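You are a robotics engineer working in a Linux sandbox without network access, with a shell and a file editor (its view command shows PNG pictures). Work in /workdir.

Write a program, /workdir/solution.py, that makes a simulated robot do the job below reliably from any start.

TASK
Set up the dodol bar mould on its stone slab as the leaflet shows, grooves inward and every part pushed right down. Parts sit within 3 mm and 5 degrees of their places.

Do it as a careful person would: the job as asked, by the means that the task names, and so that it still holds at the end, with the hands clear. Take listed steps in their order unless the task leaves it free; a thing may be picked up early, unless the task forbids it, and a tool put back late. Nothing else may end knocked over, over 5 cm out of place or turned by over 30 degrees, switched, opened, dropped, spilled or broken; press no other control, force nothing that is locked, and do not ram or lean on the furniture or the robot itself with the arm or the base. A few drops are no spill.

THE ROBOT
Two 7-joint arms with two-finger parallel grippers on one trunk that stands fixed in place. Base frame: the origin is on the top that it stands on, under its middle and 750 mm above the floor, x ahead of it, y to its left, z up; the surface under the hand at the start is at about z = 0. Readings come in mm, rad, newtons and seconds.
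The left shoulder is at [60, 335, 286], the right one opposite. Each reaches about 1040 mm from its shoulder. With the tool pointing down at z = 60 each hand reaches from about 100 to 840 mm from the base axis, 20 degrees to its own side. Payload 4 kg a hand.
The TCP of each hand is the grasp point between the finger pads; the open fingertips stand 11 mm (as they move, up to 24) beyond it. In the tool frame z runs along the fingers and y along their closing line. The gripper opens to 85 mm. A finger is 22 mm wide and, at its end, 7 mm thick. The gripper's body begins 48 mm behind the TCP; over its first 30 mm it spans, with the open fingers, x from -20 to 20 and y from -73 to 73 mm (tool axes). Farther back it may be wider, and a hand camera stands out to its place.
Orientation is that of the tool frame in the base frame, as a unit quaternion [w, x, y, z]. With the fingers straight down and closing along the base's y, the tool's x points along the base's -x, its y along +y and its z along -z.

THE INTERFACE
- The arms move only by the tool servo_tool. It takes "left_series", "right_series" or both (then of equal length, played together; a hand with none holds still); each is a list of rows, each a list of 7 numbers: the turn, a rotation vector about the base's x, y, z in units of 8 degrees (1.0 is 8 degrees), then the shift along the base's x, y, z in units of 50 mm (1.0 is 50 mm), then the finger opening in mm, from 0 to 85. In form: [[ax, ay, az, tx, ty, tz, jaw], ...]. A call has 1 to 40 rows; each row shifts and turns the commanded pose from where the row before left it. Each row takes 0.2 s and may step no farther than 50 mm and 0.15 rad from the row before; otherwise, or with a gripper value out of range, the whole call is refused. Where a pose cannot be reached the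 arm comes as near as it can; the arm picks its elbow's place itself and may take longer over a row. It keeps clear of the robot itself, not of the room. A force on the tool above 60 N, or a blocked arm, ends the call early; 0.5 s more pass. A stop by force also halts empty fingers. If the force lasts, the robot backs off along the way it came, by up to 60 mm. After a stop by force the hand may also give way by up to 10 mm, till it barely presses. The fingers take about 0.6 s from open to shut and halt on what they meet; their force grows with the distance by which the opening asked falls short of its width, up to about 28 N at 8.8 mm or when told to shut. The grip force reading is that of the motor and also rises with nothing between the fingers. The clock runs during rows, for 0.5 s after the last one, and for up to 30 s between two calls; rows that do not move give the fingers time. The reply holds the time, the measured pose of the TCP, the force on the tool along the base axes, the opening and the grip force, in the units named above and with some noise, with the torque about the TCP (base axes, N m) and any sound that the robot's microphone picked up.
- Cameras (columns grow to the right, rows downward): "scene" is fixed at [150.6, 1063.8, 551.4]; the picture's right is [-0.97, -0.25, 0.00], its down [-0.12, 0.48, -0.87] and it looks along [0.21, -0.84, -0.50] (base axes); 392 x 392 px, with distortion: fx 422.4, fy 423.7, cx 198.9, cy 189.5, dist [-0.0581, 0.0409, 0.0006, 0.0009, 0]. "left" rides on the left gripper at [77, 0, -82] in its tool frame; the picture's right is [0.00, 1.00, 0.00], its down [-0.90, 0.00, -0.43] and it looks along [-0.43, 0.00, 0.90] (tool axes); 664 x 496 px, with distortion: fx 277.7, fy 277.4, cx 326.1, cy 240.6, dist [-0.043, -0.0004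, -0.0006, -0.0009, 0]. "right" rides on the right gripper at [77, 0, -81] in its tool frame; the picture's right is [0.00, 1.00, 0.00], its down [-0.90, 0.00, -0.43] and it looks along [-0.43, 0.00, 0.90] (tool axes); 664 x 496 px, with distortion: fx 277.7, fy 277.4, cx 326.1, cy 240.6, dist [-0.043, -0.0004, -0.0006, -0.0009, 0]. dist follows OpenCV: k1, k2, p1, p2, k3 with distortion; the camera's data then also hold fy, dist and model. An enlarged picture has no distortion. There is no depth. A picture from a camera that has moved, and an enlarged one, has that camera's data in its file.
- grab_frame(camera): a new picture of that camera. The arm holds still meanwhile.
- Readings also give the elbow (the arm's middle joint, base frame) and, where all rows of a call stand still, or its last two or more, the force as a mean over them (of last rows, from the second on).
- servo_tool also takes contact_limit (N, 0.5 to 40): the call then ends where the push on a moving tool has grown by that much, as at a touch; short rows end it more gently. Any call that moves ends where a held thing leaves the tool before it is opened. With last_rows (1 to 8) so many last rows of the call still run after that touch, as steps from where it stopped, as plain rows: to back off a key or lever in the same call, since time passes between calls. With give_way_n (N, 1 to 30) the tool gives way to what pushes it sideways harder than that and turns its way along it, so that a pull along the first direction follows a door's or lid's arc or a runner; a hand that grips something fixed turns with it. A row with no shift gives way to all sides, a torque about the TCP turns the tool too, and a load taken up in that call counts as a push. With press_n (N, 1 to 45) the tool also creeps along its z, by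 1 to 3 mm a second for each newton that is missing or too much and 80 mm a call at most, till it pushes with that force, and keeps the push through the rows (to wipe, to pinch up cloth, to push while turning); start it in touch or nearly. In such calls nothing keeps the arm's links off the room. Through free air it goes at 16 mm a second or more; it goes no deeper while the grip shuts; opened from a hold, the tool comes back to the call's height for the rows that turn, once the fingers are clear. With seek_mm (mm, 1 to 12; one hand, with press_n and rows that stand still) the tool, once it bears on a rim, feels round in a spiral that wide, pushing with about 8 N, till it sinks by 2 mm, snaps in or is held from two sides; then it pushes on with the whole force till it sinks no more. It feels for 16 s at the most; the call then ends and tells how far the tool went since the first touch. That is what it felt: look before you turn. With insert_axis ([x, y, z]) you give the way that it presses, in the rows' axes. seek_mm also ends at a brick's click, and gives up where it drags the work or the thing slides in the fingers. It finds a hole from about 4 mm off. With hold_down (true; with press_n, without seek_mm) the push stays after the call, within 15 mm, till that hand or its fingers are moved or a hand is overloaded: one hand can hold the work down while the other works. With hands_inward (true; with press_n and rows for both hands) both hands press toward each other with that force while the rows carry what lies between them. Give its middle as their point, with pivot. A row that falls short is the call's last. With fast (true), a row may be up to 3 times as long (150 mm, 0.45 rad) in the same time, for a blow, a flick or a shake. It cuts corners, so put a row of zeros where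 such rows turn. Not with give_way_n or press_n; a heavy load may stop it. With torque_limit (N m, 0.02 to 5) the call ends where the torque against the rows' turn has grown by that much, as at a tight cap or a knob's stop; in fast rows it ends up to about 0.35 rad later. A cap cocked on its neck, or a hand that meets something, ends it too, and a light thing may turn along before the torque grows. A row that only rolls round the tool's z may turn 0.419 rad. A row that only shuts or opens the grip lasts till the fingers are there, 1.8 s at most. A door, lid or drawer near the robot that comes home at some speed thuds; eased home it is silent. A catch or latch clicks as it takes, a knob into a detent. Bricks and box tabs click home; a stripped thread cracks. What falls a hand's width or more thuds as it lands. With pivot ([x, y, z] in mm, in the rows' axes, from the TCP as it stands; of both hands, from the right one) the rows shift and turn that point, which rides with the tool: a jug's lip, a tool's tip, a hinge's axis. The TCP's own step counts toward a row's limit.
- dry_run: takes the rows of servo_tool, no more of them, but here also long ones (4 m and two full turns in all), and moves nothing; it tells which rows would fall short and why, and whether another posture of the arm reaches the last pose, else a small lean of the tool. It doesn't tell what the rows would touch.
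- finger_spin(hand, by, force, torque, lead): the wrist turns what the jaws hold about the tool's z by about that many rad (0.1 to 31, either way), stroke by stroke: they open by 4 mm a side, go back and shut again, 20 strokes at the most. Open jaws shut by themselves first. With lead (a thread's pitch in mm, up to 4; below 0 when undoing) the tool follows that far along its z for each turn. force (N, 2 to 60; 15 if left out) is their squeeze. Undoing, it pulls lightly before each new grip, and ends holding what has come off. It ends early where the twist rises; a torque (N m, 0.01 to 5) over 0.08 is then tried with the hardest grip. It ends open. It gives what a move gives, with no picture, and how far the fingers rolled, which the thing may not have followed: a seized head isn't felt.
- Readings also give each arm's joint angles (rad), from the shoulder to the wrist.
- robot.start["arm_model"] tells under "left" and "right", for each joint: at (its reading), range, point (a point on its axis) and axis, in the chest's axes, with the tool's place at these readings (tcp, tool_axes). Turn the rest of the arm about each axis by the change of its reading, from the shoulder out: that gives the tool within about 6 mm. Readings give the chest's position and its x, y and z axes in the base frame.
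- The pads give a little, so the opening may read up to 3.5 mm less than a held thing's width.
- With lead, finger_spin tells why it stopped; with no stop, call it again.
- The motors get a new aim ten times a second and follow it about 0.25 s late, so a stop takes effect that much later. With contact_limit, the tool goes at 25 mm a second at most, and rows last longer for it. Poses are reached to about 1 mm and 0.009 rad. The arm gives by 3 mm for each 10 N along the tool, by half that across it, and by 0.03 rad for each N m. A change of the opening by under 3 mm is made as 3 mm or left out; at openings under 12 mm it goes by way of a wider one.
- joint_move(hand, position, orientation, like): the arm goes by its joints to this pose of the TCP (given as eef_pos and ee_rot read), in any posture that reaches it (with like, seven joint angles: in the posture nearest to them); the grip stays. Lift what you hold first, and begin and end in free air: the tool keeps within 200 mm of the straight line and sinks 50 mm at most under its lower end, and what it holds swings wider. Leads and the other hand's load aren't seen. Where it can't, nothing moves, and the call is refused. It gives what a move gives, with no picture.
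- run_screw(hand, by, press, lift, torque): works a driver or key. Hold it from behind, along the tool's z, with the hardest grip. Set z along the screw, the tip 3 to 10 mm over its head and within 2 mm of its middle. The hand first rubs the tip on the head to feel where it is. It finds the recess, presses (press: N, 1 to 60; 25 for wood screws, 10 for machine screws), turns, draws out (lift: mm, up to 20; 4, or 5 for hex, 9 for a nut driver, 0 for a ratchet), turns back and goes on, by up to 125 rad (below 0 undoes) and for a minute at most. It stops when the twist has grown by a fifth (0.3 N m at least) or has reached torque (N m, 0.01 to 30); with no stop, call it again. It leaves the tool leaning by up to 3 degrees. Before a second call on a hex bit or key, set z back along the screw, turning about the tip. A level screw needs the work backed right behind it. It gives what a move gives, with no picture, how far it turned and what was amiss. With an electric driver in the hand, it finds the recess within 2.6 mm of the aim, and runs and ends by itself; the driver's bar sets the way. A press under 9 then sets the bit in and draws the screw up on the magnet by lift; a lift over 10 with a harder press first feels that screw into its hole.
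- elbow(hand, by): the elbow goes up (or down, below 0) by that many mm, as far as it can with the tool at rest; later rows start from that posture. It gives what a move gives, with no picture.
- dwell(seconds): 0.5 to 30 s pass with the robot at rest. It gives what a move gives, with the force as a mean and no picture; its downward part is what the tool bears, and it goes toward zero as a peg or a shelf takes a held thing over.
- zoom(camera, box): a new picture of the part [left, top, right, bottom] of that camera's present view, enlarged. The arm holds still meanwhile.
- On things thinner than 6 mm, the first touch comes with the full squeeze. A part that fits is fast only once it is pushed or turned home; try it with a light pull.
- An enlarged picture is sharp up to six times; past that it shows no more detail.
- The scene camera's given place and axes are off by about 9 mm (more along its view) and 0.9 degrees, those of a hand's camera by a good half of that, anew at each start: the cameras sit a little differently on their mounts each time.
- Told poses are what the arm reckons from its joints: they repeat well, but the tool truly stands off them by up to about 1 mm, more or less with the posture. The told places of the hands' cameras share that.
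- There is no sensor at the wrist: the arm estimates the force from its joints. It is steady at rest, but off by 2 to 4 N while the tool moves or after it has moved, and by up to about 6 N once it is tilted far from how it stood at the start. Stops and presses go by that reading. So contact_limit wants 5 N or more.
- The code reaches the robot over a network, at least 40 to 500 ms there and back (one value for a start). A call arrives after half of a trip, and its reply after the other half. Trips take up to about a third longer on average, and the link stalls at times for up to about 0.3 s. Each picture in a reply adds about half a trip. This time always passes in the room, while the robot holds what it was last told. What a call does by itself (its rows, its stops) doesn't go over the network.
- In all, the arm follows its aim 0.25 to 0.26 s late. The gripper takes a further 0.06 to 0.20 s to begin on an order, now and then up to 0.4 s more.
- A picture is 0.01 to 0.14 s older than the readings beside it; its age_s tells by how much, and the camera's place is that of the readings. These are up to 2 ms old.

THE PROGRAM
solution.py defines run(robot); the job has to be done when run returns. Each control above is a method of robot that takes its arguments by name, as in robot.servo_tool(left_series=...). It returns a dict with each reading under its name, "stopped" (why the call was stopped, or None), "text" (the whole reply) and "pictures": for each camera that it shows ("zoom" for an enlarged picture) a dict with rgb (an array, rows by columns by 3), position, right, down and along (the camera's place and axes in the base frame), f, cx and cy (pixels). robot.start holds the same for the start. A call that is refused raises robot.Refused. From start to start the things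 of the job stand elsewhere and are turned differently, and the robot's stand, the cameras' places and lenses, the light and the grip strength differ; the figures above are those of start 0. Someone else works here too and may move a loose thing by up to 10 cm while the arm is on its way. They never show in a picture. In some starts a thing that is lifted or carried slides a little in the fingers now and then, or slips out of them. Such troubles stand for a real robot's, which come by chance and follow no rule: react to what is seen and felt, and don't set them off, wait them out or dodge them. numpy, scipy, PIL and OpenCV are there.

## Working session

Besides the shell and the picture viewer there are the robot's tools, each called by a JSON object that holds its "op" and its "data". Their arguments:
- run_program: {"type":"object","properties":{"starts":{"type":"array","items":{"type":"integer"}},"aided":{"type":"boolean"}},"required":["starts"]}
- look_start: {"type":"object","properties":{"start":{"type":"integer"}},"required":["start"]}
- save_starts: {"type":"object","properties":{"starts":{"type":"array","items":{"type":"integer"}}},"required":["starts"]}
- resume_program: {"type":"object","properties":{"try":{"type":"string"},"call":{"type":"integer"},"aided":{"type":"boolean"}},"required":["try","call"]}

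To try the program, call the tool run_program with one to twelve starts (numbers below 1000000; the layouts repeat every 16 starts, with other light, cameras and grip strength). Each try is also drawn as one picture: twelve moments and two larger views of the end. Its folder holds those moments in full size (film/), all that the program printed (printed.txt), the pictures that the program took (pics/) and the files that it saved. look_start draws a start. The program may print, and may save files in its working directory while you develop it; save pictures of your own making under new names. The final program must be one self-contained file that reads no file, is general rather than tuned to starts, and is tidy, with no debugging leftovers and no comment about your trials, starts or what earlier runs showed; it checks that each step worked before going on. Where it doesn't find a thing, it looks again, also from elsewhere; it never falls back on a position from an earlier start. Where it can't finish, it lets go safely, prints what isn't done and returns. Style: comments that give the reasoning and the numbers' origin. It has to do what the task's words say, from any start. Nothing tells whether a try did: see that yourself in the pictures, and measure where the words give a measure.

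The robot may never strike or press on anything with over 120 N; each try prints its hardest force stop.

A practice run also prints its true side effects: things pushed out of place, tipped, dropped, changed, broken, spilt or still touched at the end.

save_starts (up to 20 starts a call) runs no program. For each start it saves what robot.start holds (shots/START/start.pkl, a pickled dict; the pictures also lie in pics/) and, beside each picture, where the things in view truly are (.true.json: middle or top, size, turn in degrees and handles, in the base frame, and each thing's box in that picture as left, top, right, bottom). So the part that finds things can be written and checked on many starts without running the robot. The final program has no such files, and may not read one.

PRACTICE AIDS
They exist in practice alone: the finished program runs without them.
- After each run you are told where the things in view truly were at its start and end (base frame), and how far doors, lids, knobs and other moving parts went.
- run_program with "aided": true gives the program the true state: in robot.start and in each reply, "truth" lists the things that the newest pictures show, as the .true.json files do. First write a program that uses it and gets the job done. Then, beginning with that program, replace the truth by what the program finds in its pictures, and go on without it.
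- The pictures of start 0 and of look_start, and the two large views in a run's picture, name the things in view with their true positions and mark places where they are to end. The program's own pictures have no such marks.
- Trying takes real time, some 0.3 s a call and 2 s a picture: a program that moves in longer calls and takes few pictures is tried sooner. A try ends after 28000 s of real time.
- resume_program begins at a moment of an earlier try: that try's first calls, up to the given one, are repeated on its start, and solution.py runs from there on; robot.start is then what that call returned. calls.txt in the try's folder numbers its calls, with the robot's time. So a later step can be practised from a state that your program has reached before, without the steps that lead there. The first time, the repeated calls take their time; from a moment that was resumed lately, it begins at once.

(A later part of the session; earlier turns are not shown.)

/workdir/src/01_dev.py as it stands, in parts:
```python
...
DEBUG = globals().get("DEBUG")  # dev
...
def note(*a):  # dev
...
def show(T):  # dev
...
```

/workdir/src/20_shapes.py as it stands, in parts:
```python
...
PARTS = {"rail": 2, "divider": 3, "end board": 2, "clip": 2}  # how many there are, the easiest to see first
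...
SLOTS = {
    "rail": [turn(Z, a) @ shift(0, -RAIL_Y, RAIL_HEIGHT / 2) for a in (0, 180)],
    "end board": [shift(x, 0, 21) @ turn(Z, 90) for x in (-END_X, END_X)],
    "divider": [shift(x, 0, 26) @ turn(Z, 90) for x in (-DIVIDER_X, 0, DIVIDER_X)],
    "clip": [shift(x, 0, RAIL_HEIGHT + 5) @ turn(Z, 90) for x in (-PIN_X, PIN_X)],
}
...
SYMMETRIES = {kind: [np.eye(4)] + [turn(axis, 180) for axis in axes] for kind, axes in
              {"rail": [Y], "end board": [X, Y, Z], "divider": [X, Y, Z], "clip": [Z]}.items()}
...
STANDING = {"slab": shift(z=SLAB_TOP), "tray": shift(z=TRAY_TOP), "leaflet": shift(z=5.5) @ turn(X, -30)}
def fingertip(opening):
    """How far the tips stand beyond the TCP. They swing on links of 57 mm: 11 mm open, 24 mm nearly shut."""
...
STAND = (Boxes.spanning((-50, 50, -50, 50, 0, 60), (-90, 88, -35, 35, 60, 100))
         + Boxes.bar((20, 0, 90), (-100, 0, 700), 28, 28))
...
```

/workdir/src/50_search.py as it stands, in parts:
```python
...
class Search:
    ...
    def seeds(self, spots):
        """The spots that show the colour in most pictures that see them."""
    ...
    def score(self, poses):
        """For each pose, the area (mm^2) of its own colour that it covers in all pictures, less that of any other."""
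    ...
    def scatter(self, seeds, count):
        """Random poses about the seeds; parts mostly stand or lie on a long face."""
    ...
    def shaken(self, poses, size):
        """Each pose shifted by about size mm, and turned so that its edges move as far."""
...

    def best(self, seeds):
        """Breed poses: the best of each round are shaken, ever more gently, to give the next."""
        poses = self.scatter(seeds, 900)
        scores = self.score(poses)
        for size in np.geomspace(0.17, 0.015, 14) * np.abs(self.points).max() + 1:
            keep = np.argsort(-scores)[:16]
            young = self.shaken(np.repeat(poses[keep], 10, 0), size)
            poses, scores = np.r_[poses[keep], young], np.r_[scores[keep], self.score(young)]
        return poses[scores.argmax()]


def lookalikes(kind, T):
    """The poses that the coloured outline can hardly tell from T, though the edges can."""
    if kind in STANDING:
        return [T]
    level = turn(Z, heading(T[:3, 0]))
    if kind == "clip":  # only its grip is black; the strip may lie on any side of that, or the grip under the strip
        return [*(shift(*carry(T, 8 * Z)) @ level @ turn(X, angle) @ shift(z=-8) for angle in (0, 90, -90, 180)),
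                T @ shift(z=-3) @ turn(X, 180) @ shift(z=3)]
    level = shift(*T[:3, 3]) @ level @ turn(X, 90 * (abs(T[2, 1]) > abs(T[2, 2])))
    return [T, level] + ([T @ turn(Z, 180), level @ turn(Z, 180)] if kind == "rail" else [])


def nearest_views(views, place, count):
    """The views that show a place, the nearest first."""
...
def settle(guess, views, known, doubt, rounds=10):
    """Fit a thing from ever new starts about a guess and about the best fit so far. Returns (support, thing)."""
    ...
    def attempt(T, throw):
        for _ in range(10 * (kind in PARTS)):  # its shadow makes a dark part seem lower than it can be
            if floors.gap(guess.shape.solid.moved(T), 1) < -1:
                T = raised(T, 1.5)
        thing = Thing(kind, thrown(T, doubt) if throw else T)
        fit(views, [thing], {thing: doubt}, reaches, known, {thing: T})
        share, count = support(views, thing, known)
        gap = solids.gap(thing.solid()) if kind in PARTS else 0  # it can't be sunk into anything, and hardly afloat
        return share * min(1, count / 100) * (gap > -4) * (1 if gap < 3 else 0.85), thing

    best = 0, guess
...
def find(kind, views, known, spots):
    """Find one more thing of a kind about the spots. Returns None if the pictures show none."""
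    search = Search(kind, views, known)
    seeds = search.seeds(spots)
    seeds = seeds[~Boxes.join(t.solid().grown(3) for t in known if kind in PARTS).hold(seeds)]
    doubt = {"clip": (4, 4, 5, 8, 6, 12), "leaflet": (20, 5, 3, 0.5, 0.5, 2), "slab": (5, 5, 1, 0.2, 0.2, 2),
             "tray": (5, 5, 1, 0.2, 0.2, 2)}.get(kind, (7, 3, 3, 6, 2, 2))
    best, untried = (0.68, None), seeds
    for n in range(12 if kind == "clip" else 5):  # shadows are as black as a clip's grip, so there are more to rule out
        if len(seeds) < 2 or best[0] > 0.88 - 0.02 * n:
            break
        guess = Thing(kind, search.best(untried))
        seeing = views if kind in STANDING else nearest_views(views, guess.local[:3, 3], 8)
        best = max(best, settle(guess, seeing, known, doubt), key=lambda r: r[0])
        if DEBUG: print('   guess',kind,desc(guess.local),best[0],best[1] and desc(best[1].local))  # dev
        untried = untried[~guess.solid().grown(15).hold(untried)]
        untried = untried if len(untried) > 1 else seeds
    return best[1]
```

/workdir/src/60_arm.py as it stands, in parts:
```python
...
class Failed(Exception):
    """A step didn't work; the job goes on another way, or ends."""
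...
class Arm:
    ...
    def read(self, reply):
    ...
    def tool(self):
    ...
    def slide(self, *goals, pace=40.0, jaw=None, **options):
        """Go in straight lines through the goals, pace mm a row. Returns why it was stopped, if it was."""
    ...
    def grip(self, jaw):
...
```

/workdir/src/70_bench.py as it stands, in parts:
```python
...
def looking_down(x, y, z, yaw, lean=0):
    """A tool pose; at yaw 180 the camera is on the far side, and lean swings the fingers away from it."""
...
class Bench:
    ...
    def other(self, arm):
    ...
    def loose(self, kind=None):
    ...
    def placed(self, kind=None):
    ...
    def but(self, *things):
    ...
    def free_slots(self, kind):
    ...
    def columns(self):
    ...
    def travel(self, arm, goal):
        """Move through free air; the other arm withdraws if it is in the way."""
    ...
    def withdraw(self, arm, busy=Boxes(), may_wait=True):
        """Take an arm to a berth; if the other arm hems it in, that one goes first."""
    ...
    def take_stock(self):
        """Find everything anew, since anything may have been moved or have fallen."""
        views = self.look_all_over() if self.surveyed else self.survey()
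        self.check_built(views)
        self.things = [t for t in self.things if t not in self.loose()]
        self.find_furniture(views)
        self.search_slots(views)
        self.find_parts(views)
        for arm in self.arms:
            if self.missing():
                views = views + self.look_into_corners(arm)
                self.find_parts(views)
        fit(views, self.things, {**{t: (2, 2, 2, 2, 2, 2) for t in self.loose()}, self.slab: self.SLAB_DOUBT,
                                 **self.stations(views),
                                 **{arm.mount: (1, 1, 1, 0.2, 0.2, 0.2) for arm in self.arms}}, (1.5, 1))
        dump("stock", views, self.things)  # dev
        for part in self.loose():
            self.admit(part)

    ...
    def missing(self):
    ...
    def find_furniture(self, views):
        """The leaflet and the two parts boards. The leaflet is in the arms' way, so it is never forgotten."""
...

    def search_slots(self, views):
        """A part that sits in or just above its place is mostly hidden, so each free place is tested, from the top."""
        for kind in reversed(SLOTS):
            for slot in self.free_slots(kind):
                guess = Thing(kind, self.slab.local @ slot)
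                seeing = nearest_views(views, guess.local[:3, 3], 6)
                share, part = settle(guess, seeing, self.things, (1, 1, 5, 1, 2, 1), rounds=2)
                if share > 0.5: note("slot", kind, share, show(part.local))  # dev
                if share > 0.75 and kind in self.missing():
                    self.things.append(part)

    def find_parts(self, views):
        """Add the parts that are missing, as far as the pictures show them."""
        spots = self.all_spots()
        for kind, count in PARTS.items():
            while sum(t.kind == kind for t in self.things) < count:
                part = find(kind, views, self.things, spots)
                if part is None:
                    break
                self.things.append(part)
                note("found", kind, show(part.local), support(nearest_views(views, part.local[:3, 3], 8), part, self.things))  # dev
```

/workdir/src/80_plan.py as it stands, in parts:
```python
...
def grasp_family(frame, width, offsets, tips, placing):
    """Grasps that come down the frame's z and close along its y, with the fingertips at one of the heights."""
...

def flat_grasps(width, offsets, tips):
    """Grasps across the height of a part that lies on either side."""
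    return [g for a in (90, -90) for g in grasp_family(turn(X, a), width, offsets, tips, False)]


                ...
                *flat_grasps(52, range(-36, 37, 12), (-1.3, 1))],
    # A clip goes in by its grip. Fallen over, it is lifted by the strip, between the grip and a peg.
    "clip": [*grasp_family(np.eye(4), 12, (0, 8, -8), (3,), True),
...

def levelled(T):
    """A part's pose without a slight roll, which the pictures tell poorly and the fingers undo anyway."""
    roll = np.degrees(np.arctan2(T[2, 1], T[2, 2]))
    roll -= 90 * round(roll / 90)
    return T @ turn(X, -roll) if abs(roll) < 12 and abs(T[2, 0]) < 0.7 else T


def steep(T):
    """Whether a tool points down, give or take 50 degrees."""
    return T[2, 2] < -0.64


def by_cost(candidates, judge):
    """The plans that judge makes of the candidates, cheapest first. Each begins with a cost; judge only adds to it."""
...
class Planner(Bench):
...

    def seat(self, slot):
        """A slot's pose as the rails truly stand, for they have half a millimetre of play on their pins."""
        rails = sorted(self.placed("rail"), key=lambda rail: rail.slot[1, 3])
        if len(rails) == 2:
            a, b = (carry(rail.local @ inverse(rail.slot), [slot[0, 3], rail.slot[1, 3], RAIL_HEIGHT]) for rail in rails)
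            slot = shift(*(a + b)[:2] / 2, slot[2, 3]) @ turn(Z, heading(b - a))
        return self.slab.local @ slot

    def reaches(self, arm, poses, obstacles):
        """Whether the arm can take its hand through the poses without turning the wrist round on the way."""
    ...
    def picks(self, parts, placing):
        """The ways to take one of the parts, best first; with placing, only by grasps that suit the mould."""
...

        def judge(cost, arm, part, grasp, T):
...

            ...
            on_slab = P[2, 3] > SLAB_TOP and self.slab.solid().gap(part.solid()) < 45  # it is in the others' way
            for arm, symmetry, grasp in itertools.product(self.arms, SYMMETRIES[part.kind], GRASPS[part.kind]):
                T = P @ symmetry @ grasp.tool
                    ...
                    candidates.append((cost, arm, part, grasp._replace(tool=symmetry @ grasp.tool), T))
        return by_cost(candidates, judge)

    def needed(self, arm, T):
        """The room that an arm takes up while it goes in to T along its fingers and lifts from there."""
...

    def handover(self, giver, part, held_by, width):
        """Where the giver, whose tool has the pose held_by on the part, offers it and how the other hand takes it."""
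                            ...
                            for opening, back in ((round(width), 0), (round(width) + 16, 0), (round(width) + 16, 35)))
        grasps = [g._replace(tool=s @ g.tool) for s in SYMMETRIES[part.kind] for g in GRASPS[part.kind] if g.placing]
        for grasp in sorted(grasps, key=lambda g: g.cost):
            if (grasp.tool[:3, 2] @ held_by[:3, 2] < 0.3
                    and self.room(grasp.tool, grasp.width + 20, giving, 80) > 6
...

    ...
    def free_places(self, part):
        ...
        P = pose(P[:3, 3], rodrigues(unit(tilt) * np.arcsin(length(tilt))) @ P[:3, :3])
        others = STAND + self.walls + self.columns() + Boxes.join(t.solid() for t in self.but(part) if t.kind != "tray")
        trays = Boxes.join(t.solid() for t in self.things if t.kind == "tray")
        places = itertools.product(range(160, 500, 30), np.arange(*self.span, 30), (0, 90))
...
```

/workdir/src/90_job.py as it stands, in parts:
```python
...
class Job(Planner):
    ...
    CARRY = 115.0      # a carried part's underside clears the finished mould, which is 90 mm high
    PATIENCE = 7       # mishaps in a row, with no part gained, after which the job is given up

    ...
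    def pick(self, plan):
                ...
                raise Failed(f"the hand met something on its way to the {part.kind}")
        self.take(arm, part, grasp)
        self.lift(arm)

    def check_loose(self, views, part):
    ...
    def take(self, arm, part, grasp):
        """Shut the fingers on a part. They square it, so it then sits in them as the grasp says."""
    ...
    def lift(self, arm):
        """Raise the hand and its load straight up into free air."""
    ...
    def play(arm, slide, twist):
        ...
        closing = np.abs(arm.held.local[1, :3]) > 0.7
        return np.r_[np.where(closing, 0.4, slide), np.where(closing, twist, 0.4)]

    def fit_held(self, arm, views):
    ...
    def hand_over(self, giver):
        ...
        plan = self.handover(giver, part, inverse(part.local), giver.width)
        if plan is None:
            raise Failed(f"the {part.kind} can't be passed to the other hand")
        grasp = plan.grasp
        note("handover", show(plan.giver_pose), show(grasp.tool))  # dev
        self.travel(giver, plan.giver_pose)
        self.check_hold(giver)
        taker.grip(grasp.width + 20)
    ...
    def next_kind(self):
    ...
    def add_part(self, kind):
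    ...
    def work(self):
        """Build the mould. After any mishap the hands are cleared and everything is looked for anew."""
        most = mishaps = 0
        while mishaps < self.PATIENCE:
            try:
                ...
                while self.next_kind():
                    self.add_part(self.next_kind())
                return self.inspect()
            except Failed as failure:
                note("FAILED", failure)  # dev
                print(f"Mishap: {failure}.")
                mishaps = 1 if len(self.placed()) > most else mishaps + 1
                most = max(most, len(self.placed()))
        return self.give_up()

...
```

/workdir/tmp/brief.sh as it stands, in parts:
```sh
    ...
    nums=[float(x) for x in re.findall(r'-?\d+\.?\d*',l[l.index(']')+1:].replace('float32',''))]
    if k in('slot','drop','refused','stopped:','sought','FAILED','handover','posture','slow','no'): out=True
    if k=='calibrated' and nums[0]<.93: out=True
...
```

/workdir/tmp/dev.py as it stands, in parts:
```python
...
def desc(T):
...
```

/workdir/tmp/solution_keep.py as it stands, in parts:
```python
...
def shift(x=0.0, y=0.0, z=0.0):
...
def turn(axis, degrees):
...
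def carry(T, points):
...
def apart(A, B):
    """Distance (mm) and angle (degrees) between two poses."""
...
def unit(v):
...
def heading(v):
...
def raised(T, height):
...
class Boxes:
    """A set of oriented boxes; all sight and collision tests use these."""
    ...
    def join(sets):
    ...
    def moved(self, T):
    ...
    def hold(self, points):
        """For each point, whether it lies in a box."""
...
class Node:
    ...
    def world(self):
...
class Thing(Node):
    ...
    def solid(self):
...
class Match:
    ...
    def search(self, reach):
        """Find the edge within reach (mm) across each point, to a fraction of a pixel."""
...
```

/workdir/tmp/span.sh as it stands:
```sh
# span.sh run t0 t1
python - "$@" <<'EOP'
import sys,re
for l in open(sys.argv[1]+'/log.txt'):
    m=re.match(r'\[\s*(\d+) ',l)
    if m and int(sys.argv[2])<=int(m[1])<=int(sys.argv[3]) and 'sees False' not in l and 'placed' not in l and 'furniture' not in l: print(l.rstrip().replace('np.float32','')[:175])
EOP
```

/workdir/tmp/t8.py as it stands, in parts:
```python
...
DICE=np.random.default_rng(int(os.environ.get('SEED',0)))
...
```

View /workdir/tmp/m.jpg

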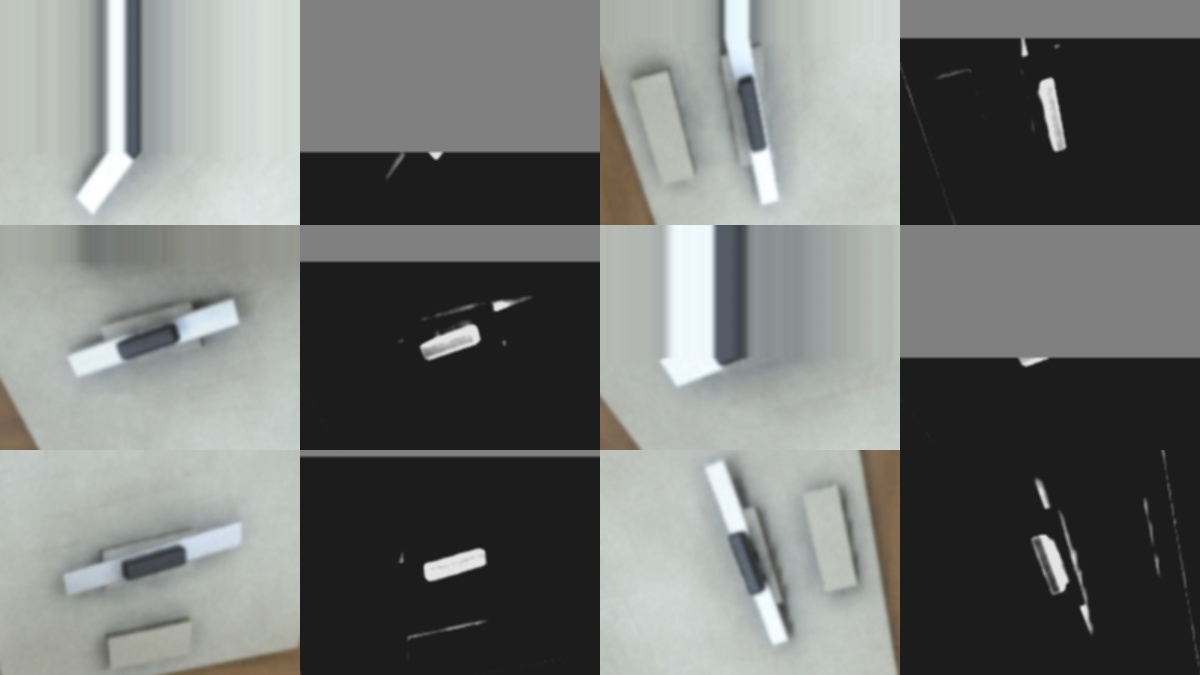

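```bash
cd /workdir; bash tmp/span.sh runs/016_start22 322 334 | grep divider;  bash tmp/span.sh runs/016_start22 455 466 | grep -E "divider|end b"; python - <<'EOF'
def sub(f,a,b,n=1):
    s=open(f).read(); assert s.count(a)>=1,(f,a); s=s.replace(a,b) if n==0 else s.replace(a,b,n); open(f,'w').write(s)
def between(f,a,b,new):
    s=open(f).read(); i=s.index(a); j=s.index(b,i) if b else len(s); open(f,'w').write(s[:i]+new+s[j:])
f='src/50_search.py'
between(f,'    def best(self, seeds):','def lookalikes','''    def best(self, seeds, barred=Boxes()):
        """Breed poses outside the barred boxes: the best of each round are shaken, ever more gently, to give the next."""
        poses = self.scatter(seeds, 900)
        scores = self.score(poses)
        for size in np.geomspace(0.17, 0.015, 14) * np.abs(self.points).max() + 1:
            keep = np.argsort(-scores)[:16]
            young = self.shaken(np.repeat(poses[keep], 10, 0), size)
            young = young[~barred.hold(young[:, :3, 3])]
            poses, scores = np.r_[poses[keep], young], np.r_[scores[keep], self.score(young)]
        return poses[scores.argmax()]


''')
sub(f,'''        gap = solids.gap(thing.solid()) if kind in PARTS else 0  # it can't be sunk into anything, and hardly afloat
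        return share * min(1, count / 100) * (gap > -4) * (1 if gap < 3 else 0.85), thing
''','''        if kind in PARTS:  # it can't be sunk into anything, and is hardly afloat
            gap = solids.gap(thing.solid())
            share *= 0 if gap < -4 or solids.hold(thing.local[None, :3, 3])[0] else 1 if gap < 3 else 0.85
        return share * min(1, count / 100), thing
''')
between(f,'    best, untried = (0.68, None), seeds','    return best[1]','''    best, barred = (0.68, None), Boxes()
    for n in range(16 if kind == "clip" else 6):  # shadows are as black as a clip's grip, so there are more to rule out
        if len(seeds) < 2 or best[0] > max(0.76, 0.88 - 0.02 * n):
            break
        if barred.hold(seeds).all() or best[1] and n % 2:  # a fair fit may get better at a second try
            barred = Boxes()
        guess = Thing(kind, search.best(seeds[~barred.hold(seeds)], barred))
        seeing = views if kind in STANDING else nearest_views(views, guess.local[:3, 3], 8)
        best = max(best, settle(guess, seeing, known, doubt), key=lambda r: r[0])
        if DEBUG: print('   guess',kind,desc(guess.local),best[0],best[1] and desc(best[1].local))  # dev
        if kind in PARTS:
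            barred += Boxes(guess.local[:3, 3], (45, 45, 100))
''')
f='src/70_bench.py'
sub(f,'''        self.things = [t for t in self.things if t not in self.loose()]
        self.find_furniture(views)
        self.search_slots(views)
''','''        # A part is likely where it was, or in or just above a place, where it is too hidden to show by its colour.
        likely = self.loose() + [Thing(kind, self.slab.local @ slot) for kind in reversed(SLOTS)
                                 for slot in self.free_slots(kind)]
        self.find_furniture(views)
        self.confirm(likely, views)
''')
between(f,'    def search_slots(','    def find_parts(','''    def confirm(self, guesses, views):
        """Add the parts that the pictures show at or near the guesses."""
        for guess in guesses:
            seeing = nearest_views(views, guess.local[:3, 3], 8)
            share, part = settle(guess, seeing, self.things, (2, 1, 4, 2, 2, 1), rounds=2)
            if share > 0.5: note("likely", guess.kind, share, show(part.local))  # dev
            if share > 0.78 and guess.kind in self.missing():
                self.things.append(part)

''')
f='src/80_plan.py'
between(f,'def flat_grasps(','    # A clip goes in','''def flat_grasps(part):
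    """Grasps across the height of a rail or board that lies on its side: square to it, or upright where it leans."""
    up, half = part.world()[2, :3], part.shape.half
    lean = np.degrees(np.arctan2(-up[1], up[2]))
    square = 90 * np.sign(lean)
    if part.kind == "clip" or abs(lean - square) > 40:
        return []
    grasps = []
    for angle in (square, lean) if abs(lean - square) > 3 else (square,):
        corners = Boxes(np.zeros(3), half).corners()[0] @ turn(X, angle)[:3, :3]
        tips = corners[:, 2].min() + half[1] * np.array([0.4, 1.0])
        grasps += grasp_family(turn(X, angle), round(np.ptp(corners[:, 1])), half[0] * np.linspace(-0.9, 0.9, 9), tips, False)
    return grasps


GRASPS = {
    "rail": [*grasp_family(np.eye(4), 20, range(-100, 101, 20), (-6, 4), True)],
    "end board": [*grasp_family(np.eye(4), 12, range(-36, 37, 12), (-4, 6), True)],
    "divider": [*grasp_family(np.eye(4), 4, range(-36, 37, 12), (0, 10), True)],
''')
between(f,'def levelled(','def steep(','''def levelled(T):
    """An upright part's pose without a slight roll, which the pictures tell poorly and the fingers undo anyway."""
    roll = (np.degrees(np.arctan2(T[2, 1], T[2, 2])) + 90) % 180 - 90
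    return T @ turn(X, -roll) if abs(roll) < 12 and abs(T[2, 0]) < 0.7 else T


def all_grasps(kind):
    return [grasp._replace(tool=symmetry @ grasp.tool) for symmetry in SYMMETRIES[kind] for grasp in GRASPS[kind]]


''')
between(f,'            for arm, symmetry, grasp in itertools.product(self.arms, SYM','        return by_cost(candidates, judge)\n\n    def needed','''            for arm, grasp in itertools.product(self.arms, all_grasps(part.kind) + flat_grasps(part)):
                T = P @ grasp.tool
                if steep(T) and (grasp.placing or not placing):
                    across = max(0, arm.side * (self.slab.local[1, 3] - P[1, 3]))  # on the other arm's side
                    cost = grasp.cost + 3 * (1 + T[2, 2]) + min(across / 50, 5) + 0.2 * T[0, 0] - 20 * on_slab
                    cost += max(0, self.mishaps - 1) * DICE.random()  # what fails again and again is tried otherwise
                    candidates.append((cost, arm, part, grasp, T))
''')
sub(f,'''        grasps = [g._replace(tool=s @ g.tool) for s in SYMMETRIES[part.kind] for g in GRASPS[part.kind] if g.placing]
        for grasp in sorted(grasps, key=lambda g: g.cost):
            if (grasp.tool''','''        for grasp in sorted(all_grasps(part.kind), key=lambda g: g.cost):
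            if (grasp.placing and grasp.tool''')
sub(f,'''    def seat(self, slot):''','''    mishaps = 0        # since the last part was gained

    def seat(self, slot):''')
sub(f,'''entry

    mishaps''','''entry
    mishaps''')
sub(f,'''    def handover(self, giver''','''    def plan_drag(self, part):
        """An arm, its pose with the shut fingers on top of a part, and the shift that takes the part into the open."""
        P, obstacles = part.world(), self.obstacles(part)

        def merit(way):
            lifted = [part.solid().moved(shift(*way * share, 3)) for share in (0.3, 0.6, 1)]
            room = sum(boxes.gap(self.standing(part), 25) for boxes in lifted)
            homeward = unit(np.array([350, self.slab.local[1, 3]]) - P[:2, 3]) @ way  # away from the table's edges
            return room + 0.1 * homeward + 10 * DICE.random()

        ways = [60 * unit((turn(Z, heading(P[:3, 0]) + angle))[:2, 0]) for angle in range(0, 360, 45)]
        arms = sorted(self.arms, key=lambda arm: -arm.side * (P[1, 3] - self.slab.local[1, 3]))
        for way, along, lean, arm, yaw in itertools.product(sorted(ways, key=merit, reverse=True), (0, 0.6, -0.6),
                                                            (0, 25, -25), arms, range(0, 360, 45)):
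            plumb = carry(P, along * part.shape.half[0] * X) + np.arange(60, -60, -1.0)[:, None] * Z
            top = plumb[part.solid().hold(plumb).argmax()]
            T = looking_down(*top, yaw, lean) @ shift(z=-fingertip(0))
            path = [raised(T, self.STAND_OFF), raised(T, 3), shift(*way / 2, 3) @ T, shift(*way, 3) @ T]
            if (all(self.room(at, 0, obstacles + self.columns()) > 0.5 for at in path)
                    and self.reaches(arm, path, obstacles + self.other(arm).mast)):
                return arm, T, way
        raise Failed(f"no hand can get at the {part.kind}")

    def standing(self, part):
        """All that a part could meet as it slides over the table and the boards."""
        return STAND + self.walls + self.columns() + Boxes.join(t.solid() for t in self.but(part) if t.kind != "tray")

    def handover(self, giver''')
sub(f,'''        others = STAND + self.walls + self.columns() + Boxes.join(t.solid() for t in self.but(part) if t.kind != "tray")
        trays = Boxes''','''        others, trays = self.standing(part), Boxes''')
f='src/90_job.py'
sub(f,'''        self.take(arm, part, grasp)
        self.lift(arm)
''','''        if part.kind == "divider" and not grasp.placing:
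            self.feel_for_ground(arm, grasp.width)
        self.take(arm, part, grasp)
        self.lift(arm)

    def feel_for_ground(self, arm, width):
        """A flat divider offers 4 mm of edge, too little to go by sight. The tips must just graze the ground when shut."""
        growth = fingertip(width) - fingertip(arm.jaw)
        arm.slide(arm.tool() @ shift(z=growth + 4), contact_limit=self.TOUCH, pace=1.5)
        note("   ground", growth, arm.force, arm.tool()[:3, 3])  # dev
        if growth > 2:
            arm.slide(arm.tool() @ shift(z=1 - growth))

    def drag(self, part):
        """No grasp fits where the part lies, so the shut fingers press on it and draw it toward more room."""
        arm, T, way = self.plan_drag(part)
        note("drag", part.kind, show(part.world()), arm.name, show(T), way)  # dev
        self.withdraw(self.other(arm), self.needed(arm, T) + self.needed(arm, shift(*way) @ T))
        arm.grip(0)
        self.travel(arm, raised(T, self.STAND_OFF))
        if arm.slide(raised(T, -10), contact_limit=self.TOUCH):
            arm.slide(raised(arm.tool(), -2))  # the arm's give makes this about 6 N
            arm.slide(shift(*way) @ arm.tool(), contact_limit=2 * self.TOUCH)
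        self.lift(arm)
''')
sub(f,'''        return np.r_[np.where(closing, 0.4, slide), np.where(closing, twist, 0.4)]
''','''        doubt = np.r_[np.where(closing, 0.4, slide), np.where(closing, twist, 0.4)]
        doubt[3] = 2 * twist if closing[2] else doubt[3]  # held by its narrow faces, it can also roll
        return doubt
''')
sub(f,'''        if plan is None:
            raise Failed(f"there is no {kind} that a hand can take")
''','''        if plan is None:
            if not self.loose(kind):
                raise Failed(f"no loose {kind} is to be seen")
            self.drag(min(self.loose(kind), key=lambda part: apart(part.local, self.slab.local)[0] * DICE.uniform(1, 2)))
            raise Failed(f"no grasp fitted a {kind} where it lay")
''')
sub(f,'''        most = mishaps = 0
        while mishaps < self.PATIENCE:''','''        most = 0
        while self.mishaps < self.PATIENCE:''')
sub(f,'''                    self.add_part(self.next_kind())
                return''','''                    self.add_part(self.next_kind())
                    if len(self.placed()) > most:
                        most, self.mishaps = len(self.placed()), 0
                return''')
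sub(f,'''                mishaps = 1 if len(self.placed()) > most else mishaps + 1
                most = max(most, len(self.placed()))
''','''                self.mishaps += 1
''')
sub(f,'PATIENCE = 7 ','PATIENCE = 10')
EOF
./build.sh; sed -i "s/if k in('slot',/if k in('drag','ground',/" tmp/brief.sh; DEBUG=1 OMP_NUM_THREADS=1 python tmp/t22.py $(ls runs/016_start22/d22*.pkl | head -1) clip 2 | cut -c1-130; SEED=3 bash tmp/all8.sh tmp/t8.py | grep -v "\[\]"
```

```text
[  329 p74] found divider [236.6 -514.8 34.0] y85.8 p-0.6 r-1.9 ((0.9257951), 283)
[  330 p74] found divider [292.5 -518.5 32.8] y-93.7 p0.2 r0.2 ((0.9641694), 307)
[  330 p74] found divider [347.8 -522.1 34.2] y86.2 p-0.5 r-0.3 ((0.9792305), 312)
[  455 p100] found divider [292.7 -518.6 33.1] y-93.6 p0.3 r0.2 ((0.97215325), 307)
[  456 p100] found divider [237.6 -514.9 33.5] y86.5 p-0.6 r-0.3 ((0.9275862), 290)
[  456 p100] found divider [348.0 -522.2 34.4] y-93.9 p0.4 r0.4 ((0.99), 300)
[  456 p100] found end board [410.6 -533.1 23.8] y38.8 p0.2 r91.1 ((0.932622), 335)
2029 solution.py
   guess clip [420.8 -219.9 54.5] yaw -84.2 pitch -7.0 roll 66.7 0.68 None
   guess clip [362.5 -235.0 48.4] yaw 90.4 pitch -0.9 roll 88.8 0.68 None
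   guess clip [287.9 -237.6 28.9] yaw -86.8 pitch 3.1 roll 76.6 0.68 None
   guess clip [413.5 -269.6 25.4] yaw 176.2 pitch 7.6 roll 97.2 0.68 None
   guess clip [390.0 156.9 23.2] yaw 103.6 pitch -4.2 roll -5.6 0.903198 [388.4 157.5 25.5] yaw 104.8 pitch 0.2 roll 0.2
[388.4 157.5 25.5] yaw 104.8 pitch 0.2 roll 0.2 (np.float32(0.903198), 388) 8.2
   guess clip [419.8 -224.0 62.2] yaw -84.4 pitch -1.3 roll 134.2 0.68 None
   guess clip [371.1 -248.2 32.1] yaw -78.4 pitch 3.5 roll 7.8 0.68 None
   guess clip [287.5 -231.9 27.5] yaw -84.6 pitch 0.2 roll 80.1 0.68 None
   guess clip [427.3 -269.6 19.7] yaw -127.2 pitch -1.9 roll 90.1 0.68 None
   guess clip [359.0 -202.8 33.5] yaw 73.8 pitch 2.3 roll 99.6 0.68 None
   guess clip [389.7 156.3 24.1] yaw 102.6 pitch -2.2 roll -0.6 0.90322924 [388.4 157.5 25.5] yaw 104.8 pitch 0.2 roll 0.2
[388.4 157.5 25.5] yaw 104.8 pitch 0.2 roll 0.2 (np.float32(0.90322924), 388) 10.0
0 32.6s ['rail 0.0 0.1 sup 0.96 [162. 503.  27.] t 11.7']
6 23.2s ['divider 2.5 2.0 sup 0.97 [ 348. -522.   33.] t 0.5', 'clip 0.0 0.3 sup 0.95 [493. 193.  21.] t 11.1']
9 20.9s ['end board 0.1 0.3 sup 0.84 [ 512. -261.   26.] t 4.4']
10 31.1s ['rail 0.0 0.0 sup 0.93 [146. 214.  28.] t 5.8', 'end board 1.4 4.2 sup 0.83 [ 510. -363.   21.] t 4.1', 'clip 1.4 10.1 sup 0.96 [379. 119.  14.] t 1.3', 'clip 0.1 0.2 sup 0.82 [460. 281.  21.] t 11.2']
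12 18.0s ['tray 0.0 0.0 sup 0.82 [287. 230.   8.] t 8.3']
13 16.3s ['divider 3.1 1.8 sup 0.95 [ 351. -324.   33.] t 0.5', 'clip 0.2 0.4 sup 0.83 [465. 285.  25.] t 5.8']
```

```bash
cd /workdir && ls -la . src tmp | head -120 && cat build.sh && wc -l src/*.py
```

```text
.:
total 156
drwxr-xr-x 10 agent agent   4096 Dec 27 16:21 .
drwxr-xr-x 22 root  root    4096 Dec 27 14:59 ..
drwxr-xr-x  2 agent agent   4096 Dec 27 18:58 __pycache__
-rwxr-xr-x  1 agent agent    253 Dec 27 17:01 build.sh
drwxr-xr-x  2 agent agent   4096 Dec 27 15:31 data
drwxr-xr-x  2 agent agent   4096 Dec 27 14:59 pics
drwxr-xr-x 38 agent agent   4096 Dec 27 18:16 runs
drwxr-xr-x 18 agent agent   4096 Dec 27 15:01 shots
-rw-r--r--  1 agent agent 107050 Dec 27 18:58 solution.py
drwxr-xr-x  2 agent agent   4096 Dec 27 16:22 src
drwxr-xr-x  3 agent agent   4096 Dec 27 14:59 start0
drwxr-xr-x  2 agent agent   4096 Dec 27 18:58 tmp

src:
total 128
drwxr-xr-x  2 agent agent  4096 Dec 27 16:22 .
drwxr-xr-x 10 agent agent  4096 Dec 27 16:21 ..
-rw-r--r--  1 agent agent  1672 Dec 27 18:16 01_dev.py
-rw-r--r--  1 agent agent  5138 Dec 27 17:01 10_geometry.py
-rw-r--r--  1 agent agent 11550 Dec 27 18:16 20_shapes.py
-rw-r--r--  1 agent agent  3197 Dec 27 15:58 30_kinematics.py
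-rw-r--r--  1 agent agent 10846 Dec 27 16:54 40_vision.py
-rw-r--r--  1 agent agent 11660 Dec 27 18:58 50_search.py
-rw-r--r--  1 agent agent  8350 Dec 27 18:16 60_arm.py
-rw-r--r--  1 agent agent 19764 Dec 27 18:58 70_bench.py
-rw-r--r--  1 agent agent 16009 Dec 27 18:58 80_plan.py
-rw-r--r--  1 agent agent 18864 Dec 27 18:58 90_job.py

tmp:
total 26448
drwxr-xr-x  2 agent agent    4096 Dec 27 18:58 .
drwxr-xr-x 10 agent agent    4096 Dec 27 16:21 ..
-rw-r--r--  1 agent agent  960884 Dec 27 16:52 a.png
-rw-r--r--  1 agent agent     161 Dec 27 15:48 all8.sh
-rw-r--r--  1 agent agent  766795 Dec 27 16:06 b.png
-rw-r--r--  1 agent agent    1077 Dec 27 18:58 brief.sh
-rw-r--r--  1 agent agent 1141921 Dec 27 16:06 c.png
-rw-r--r--  1 agent agent 3466856 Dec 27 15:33 col.pkl
-rw-r--r--  1 agent agent    2276 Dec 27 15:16 collect_tail.py
-rw-r--r--  1 agent agent    5743 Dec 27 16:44 dev.py
-rw-r--r--  1 agent agent    1682 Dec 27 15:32 gt.py
-rw-r--r--  1 agent agent     243 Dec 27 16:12 gtl.py
-rw-r--r--  1 agent agent     658 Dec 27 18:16 hook.py
-rw-r--r--  1 agent agent    1175 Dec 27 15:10 kin.py
-rw-r--r--  1 agent agent   80574 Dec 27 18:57 m.jpg
-rw-r--r--  1 agent agent 5028565 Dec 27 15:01 m0.png
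-rw-r--r--  1 agent agent 5238313 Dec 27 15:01 m1.png
-rw-r--r--  1 agent agent 5000948 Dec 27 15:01 m2.png
-rw-r--r--  1 agent agent 5089727 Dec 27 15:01 m3.png
-rw-r--r--  1 agent agent     675 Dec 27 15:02 mont.py
-rw-r--r--  1 agent agent     235 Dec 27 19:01 o1
-rw-r--r--  1 agent agent     493 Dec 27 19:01 o2
-rw-r--r--  1 agent agent   39998 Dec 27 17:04 oall
-rw-r--r--  1 agent agent    2479 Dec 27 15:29 s14.pkl
-rw-r--r--  1 agent agent    2169 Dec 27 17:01 sim.py
-rw-r--r--  1 agent agent     187 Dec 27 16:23 simall.sh
-rw-r--r--  1 agent agent  100610 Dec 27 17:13 solution_keep.py
-rw-r--r--  1 agent agent     314 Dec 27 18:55 span.sh
-rw-r--r--  1 agent agent     979 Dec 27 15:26 t1.py
-rw-r--r--  1 agent agent    1143 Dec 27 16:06 t10.py
-rw-r--r--  1 agent agent     888 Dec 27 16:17 t11.py
-rw-r--r--  1 agent agent     332 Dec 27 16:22 t12.py
-rw-r--r--  1 agent agent    1065 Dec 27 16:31 t13.py
-rw-r--r--  1 agent agent    1880 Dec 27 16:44 t14.py
-rw-r--r--  1 agent agent    1180 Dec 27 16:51 t15.py
-rw-r--r--  1 agent agent    1464 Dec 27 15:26 t2.py
-rw-r--r--  1 agent agent     840 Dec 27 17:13 t20.py
-rw-r--r--  1 agent agent     998 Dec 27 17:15 t21.py
-rw-r--r--  1 agent agent    1015 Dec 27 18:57 t22.py
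-rw-r--r--  1 agent agent     267 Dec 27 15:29 t3.py
-rw-r--r--  1 agent agent     558 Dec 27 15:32 t4.py
-rw-r--r--  1 agent agent    2999 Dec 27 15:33 t5.py
-rw-r--r--  1 agent agent     781 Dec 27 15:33 t6.py
-rw-r--r--  1 agent agent     489 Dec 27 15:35 t7.py
-rw-r--r--  1 agent agent    1413 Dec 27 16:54 t8.py
-rw-r--r--  1 agent agent    1844 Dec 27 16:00 t9.py
-rw-r--r--  1 agent agent     917 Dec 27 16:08 tail1.py
#!/bin/bash
# ./build.sh [final]
cd /workdir
if [ "$1" = final ]; then
  cat $(ls src/*.py | grep -v 01_dev) | grep -v '# dev$' | sed 's/#FINAL //' > solution.py
else
  cat src/*.py > solution.py
fi
python -m py_compile solution.py && wc -l solution.py
    21 src/01_dev.py
   151 src/10_geometry.py
   223 src/20_shapes.py
    62 src/30_kinematics.py
   208 src/40_vision.py
   209 src/50_search.py
   169 src/60_arm.py
   368 src/70_bench.py
   266 src/80_plan.py
   352 src/90_job.py
  2029 total
```

```bash
cd /workdir && cat tmp/simall.sh; cat tmp/hook.py; cat src/01_dev.py
```

```text
cd /workdir
OMP_NUM_THREADS=1 python tmp/sim.py 0 1 2 3 4 5 6 7 > tmp/o1 2>&1 &
OMP_NUM_THREADS=1 python tmp/sim.py 8 9 10 11 12 13 14 15 > tmp/o2 2>&1; wait
cat tmp/o1 tmp/o2 > tmp/oall
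# practice only: let go of some parts in mid-carry, to exercise the recovery
rng=np.random.default_rng(int(abs(job.arms[0].q).sum()*1e4))
plain=Arm.swing; budget={'rail':1,'end board':1,'divider':2,'clip':1}
def swing(self,T,q,halvings=4):
    if self.held and halvings==4 and budget[self.held.kind] and rng.random()<.6:
        budget[self.held.kind]-=1
        m=self.q+(q-self.q)*rng.uniform(.15,.95)
        plain(self,self.chain.forward(m)[0],m,3)
        note('drop',self.held.kind,show(self.held.world()))
        j=self.jaw; self.grip(self.width+14); self.grip(0)
        raise Failed('test drop')
    return plain(self,T,q,halvings)
Arm.swing=swing
import os, pickle, time, traceback  # dev
SHOTS = []  # dev
DEBUG = globals().get("DEBUG")  # dev
T0 = time.time()  # dev
LOG = None if 'mont' in globals() else open('log.txt', 'w')  # dev
def note(*a):  # dev
    np.set_printoptions(precision=2, suppress=True, linewidth=200)  # dev
    print(f"[{time.time() - T0:5.0f} p{len(SHOTS)}]", *(round(float(x), 2) if isinstance(x, (float, np.floating)) else x for x in a), flush=True, file=LOG)  # dev
def show(T):  # dev
    return f"[{T[0,3]:.1f} {T[1,3]:.1f} {T[2,3]:.1f}] y{heading(T[:3,0]):.1f} p{np.degrees(np.arcsin(np.clip(T[2,0],-1,1))):.1f} r{np.degrees(np.arctan2(T[2,1],T[2,2])):.1f}"  # dev
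def six(T):  # dev
    return to_vector(T) * [1, 1, 1, 57.3, 57.3, 57.3]  # dev
def draw(view, things, around, name):  # dev
    im = np.clip(view.smooth, 0, 255).astype(np.uint8)[:, :, ::-1].copy()  # dev
    for m in match_all([view], things, around, 1):  # dev
        for p, o, t, sc in zip(m.pixels, m.offset, m.trust, m.scale):  # dev
            cv2.circle(im, tuple(np.round(p * 8).astype(int).tolist()), 7, (0, 255, 0) if t > .3 and abs(o) < .6 + .2 * sc else (0, 0, 255), -1, cv2.LINE_AA, 3)  # dev
    cv2.imwrite(f"v{view.number:03d}_{name}.jpg", im)  # dev
def dump(name, views, things):  # dev
    b = lambda B: (B.centres, B.halves, B.axes)  # dev
    pickle.dump(dict(views=[dict(jpg=cv2.imencode(".png", np.clip(v.smooth + .5, 0, 255).astype(np.uint8))[1], lens=v.lens, station=v.station.world(), mount=v.mount.local, blockers=b(v.blockers), table=v.table, arm=v.arm.name, number=v.number) for v in views], things=[(t.kind, t.world()) for t in things]), open(f"d{len(SHOTS):03d}_{name}.pkl", "wb"))  # dev
```

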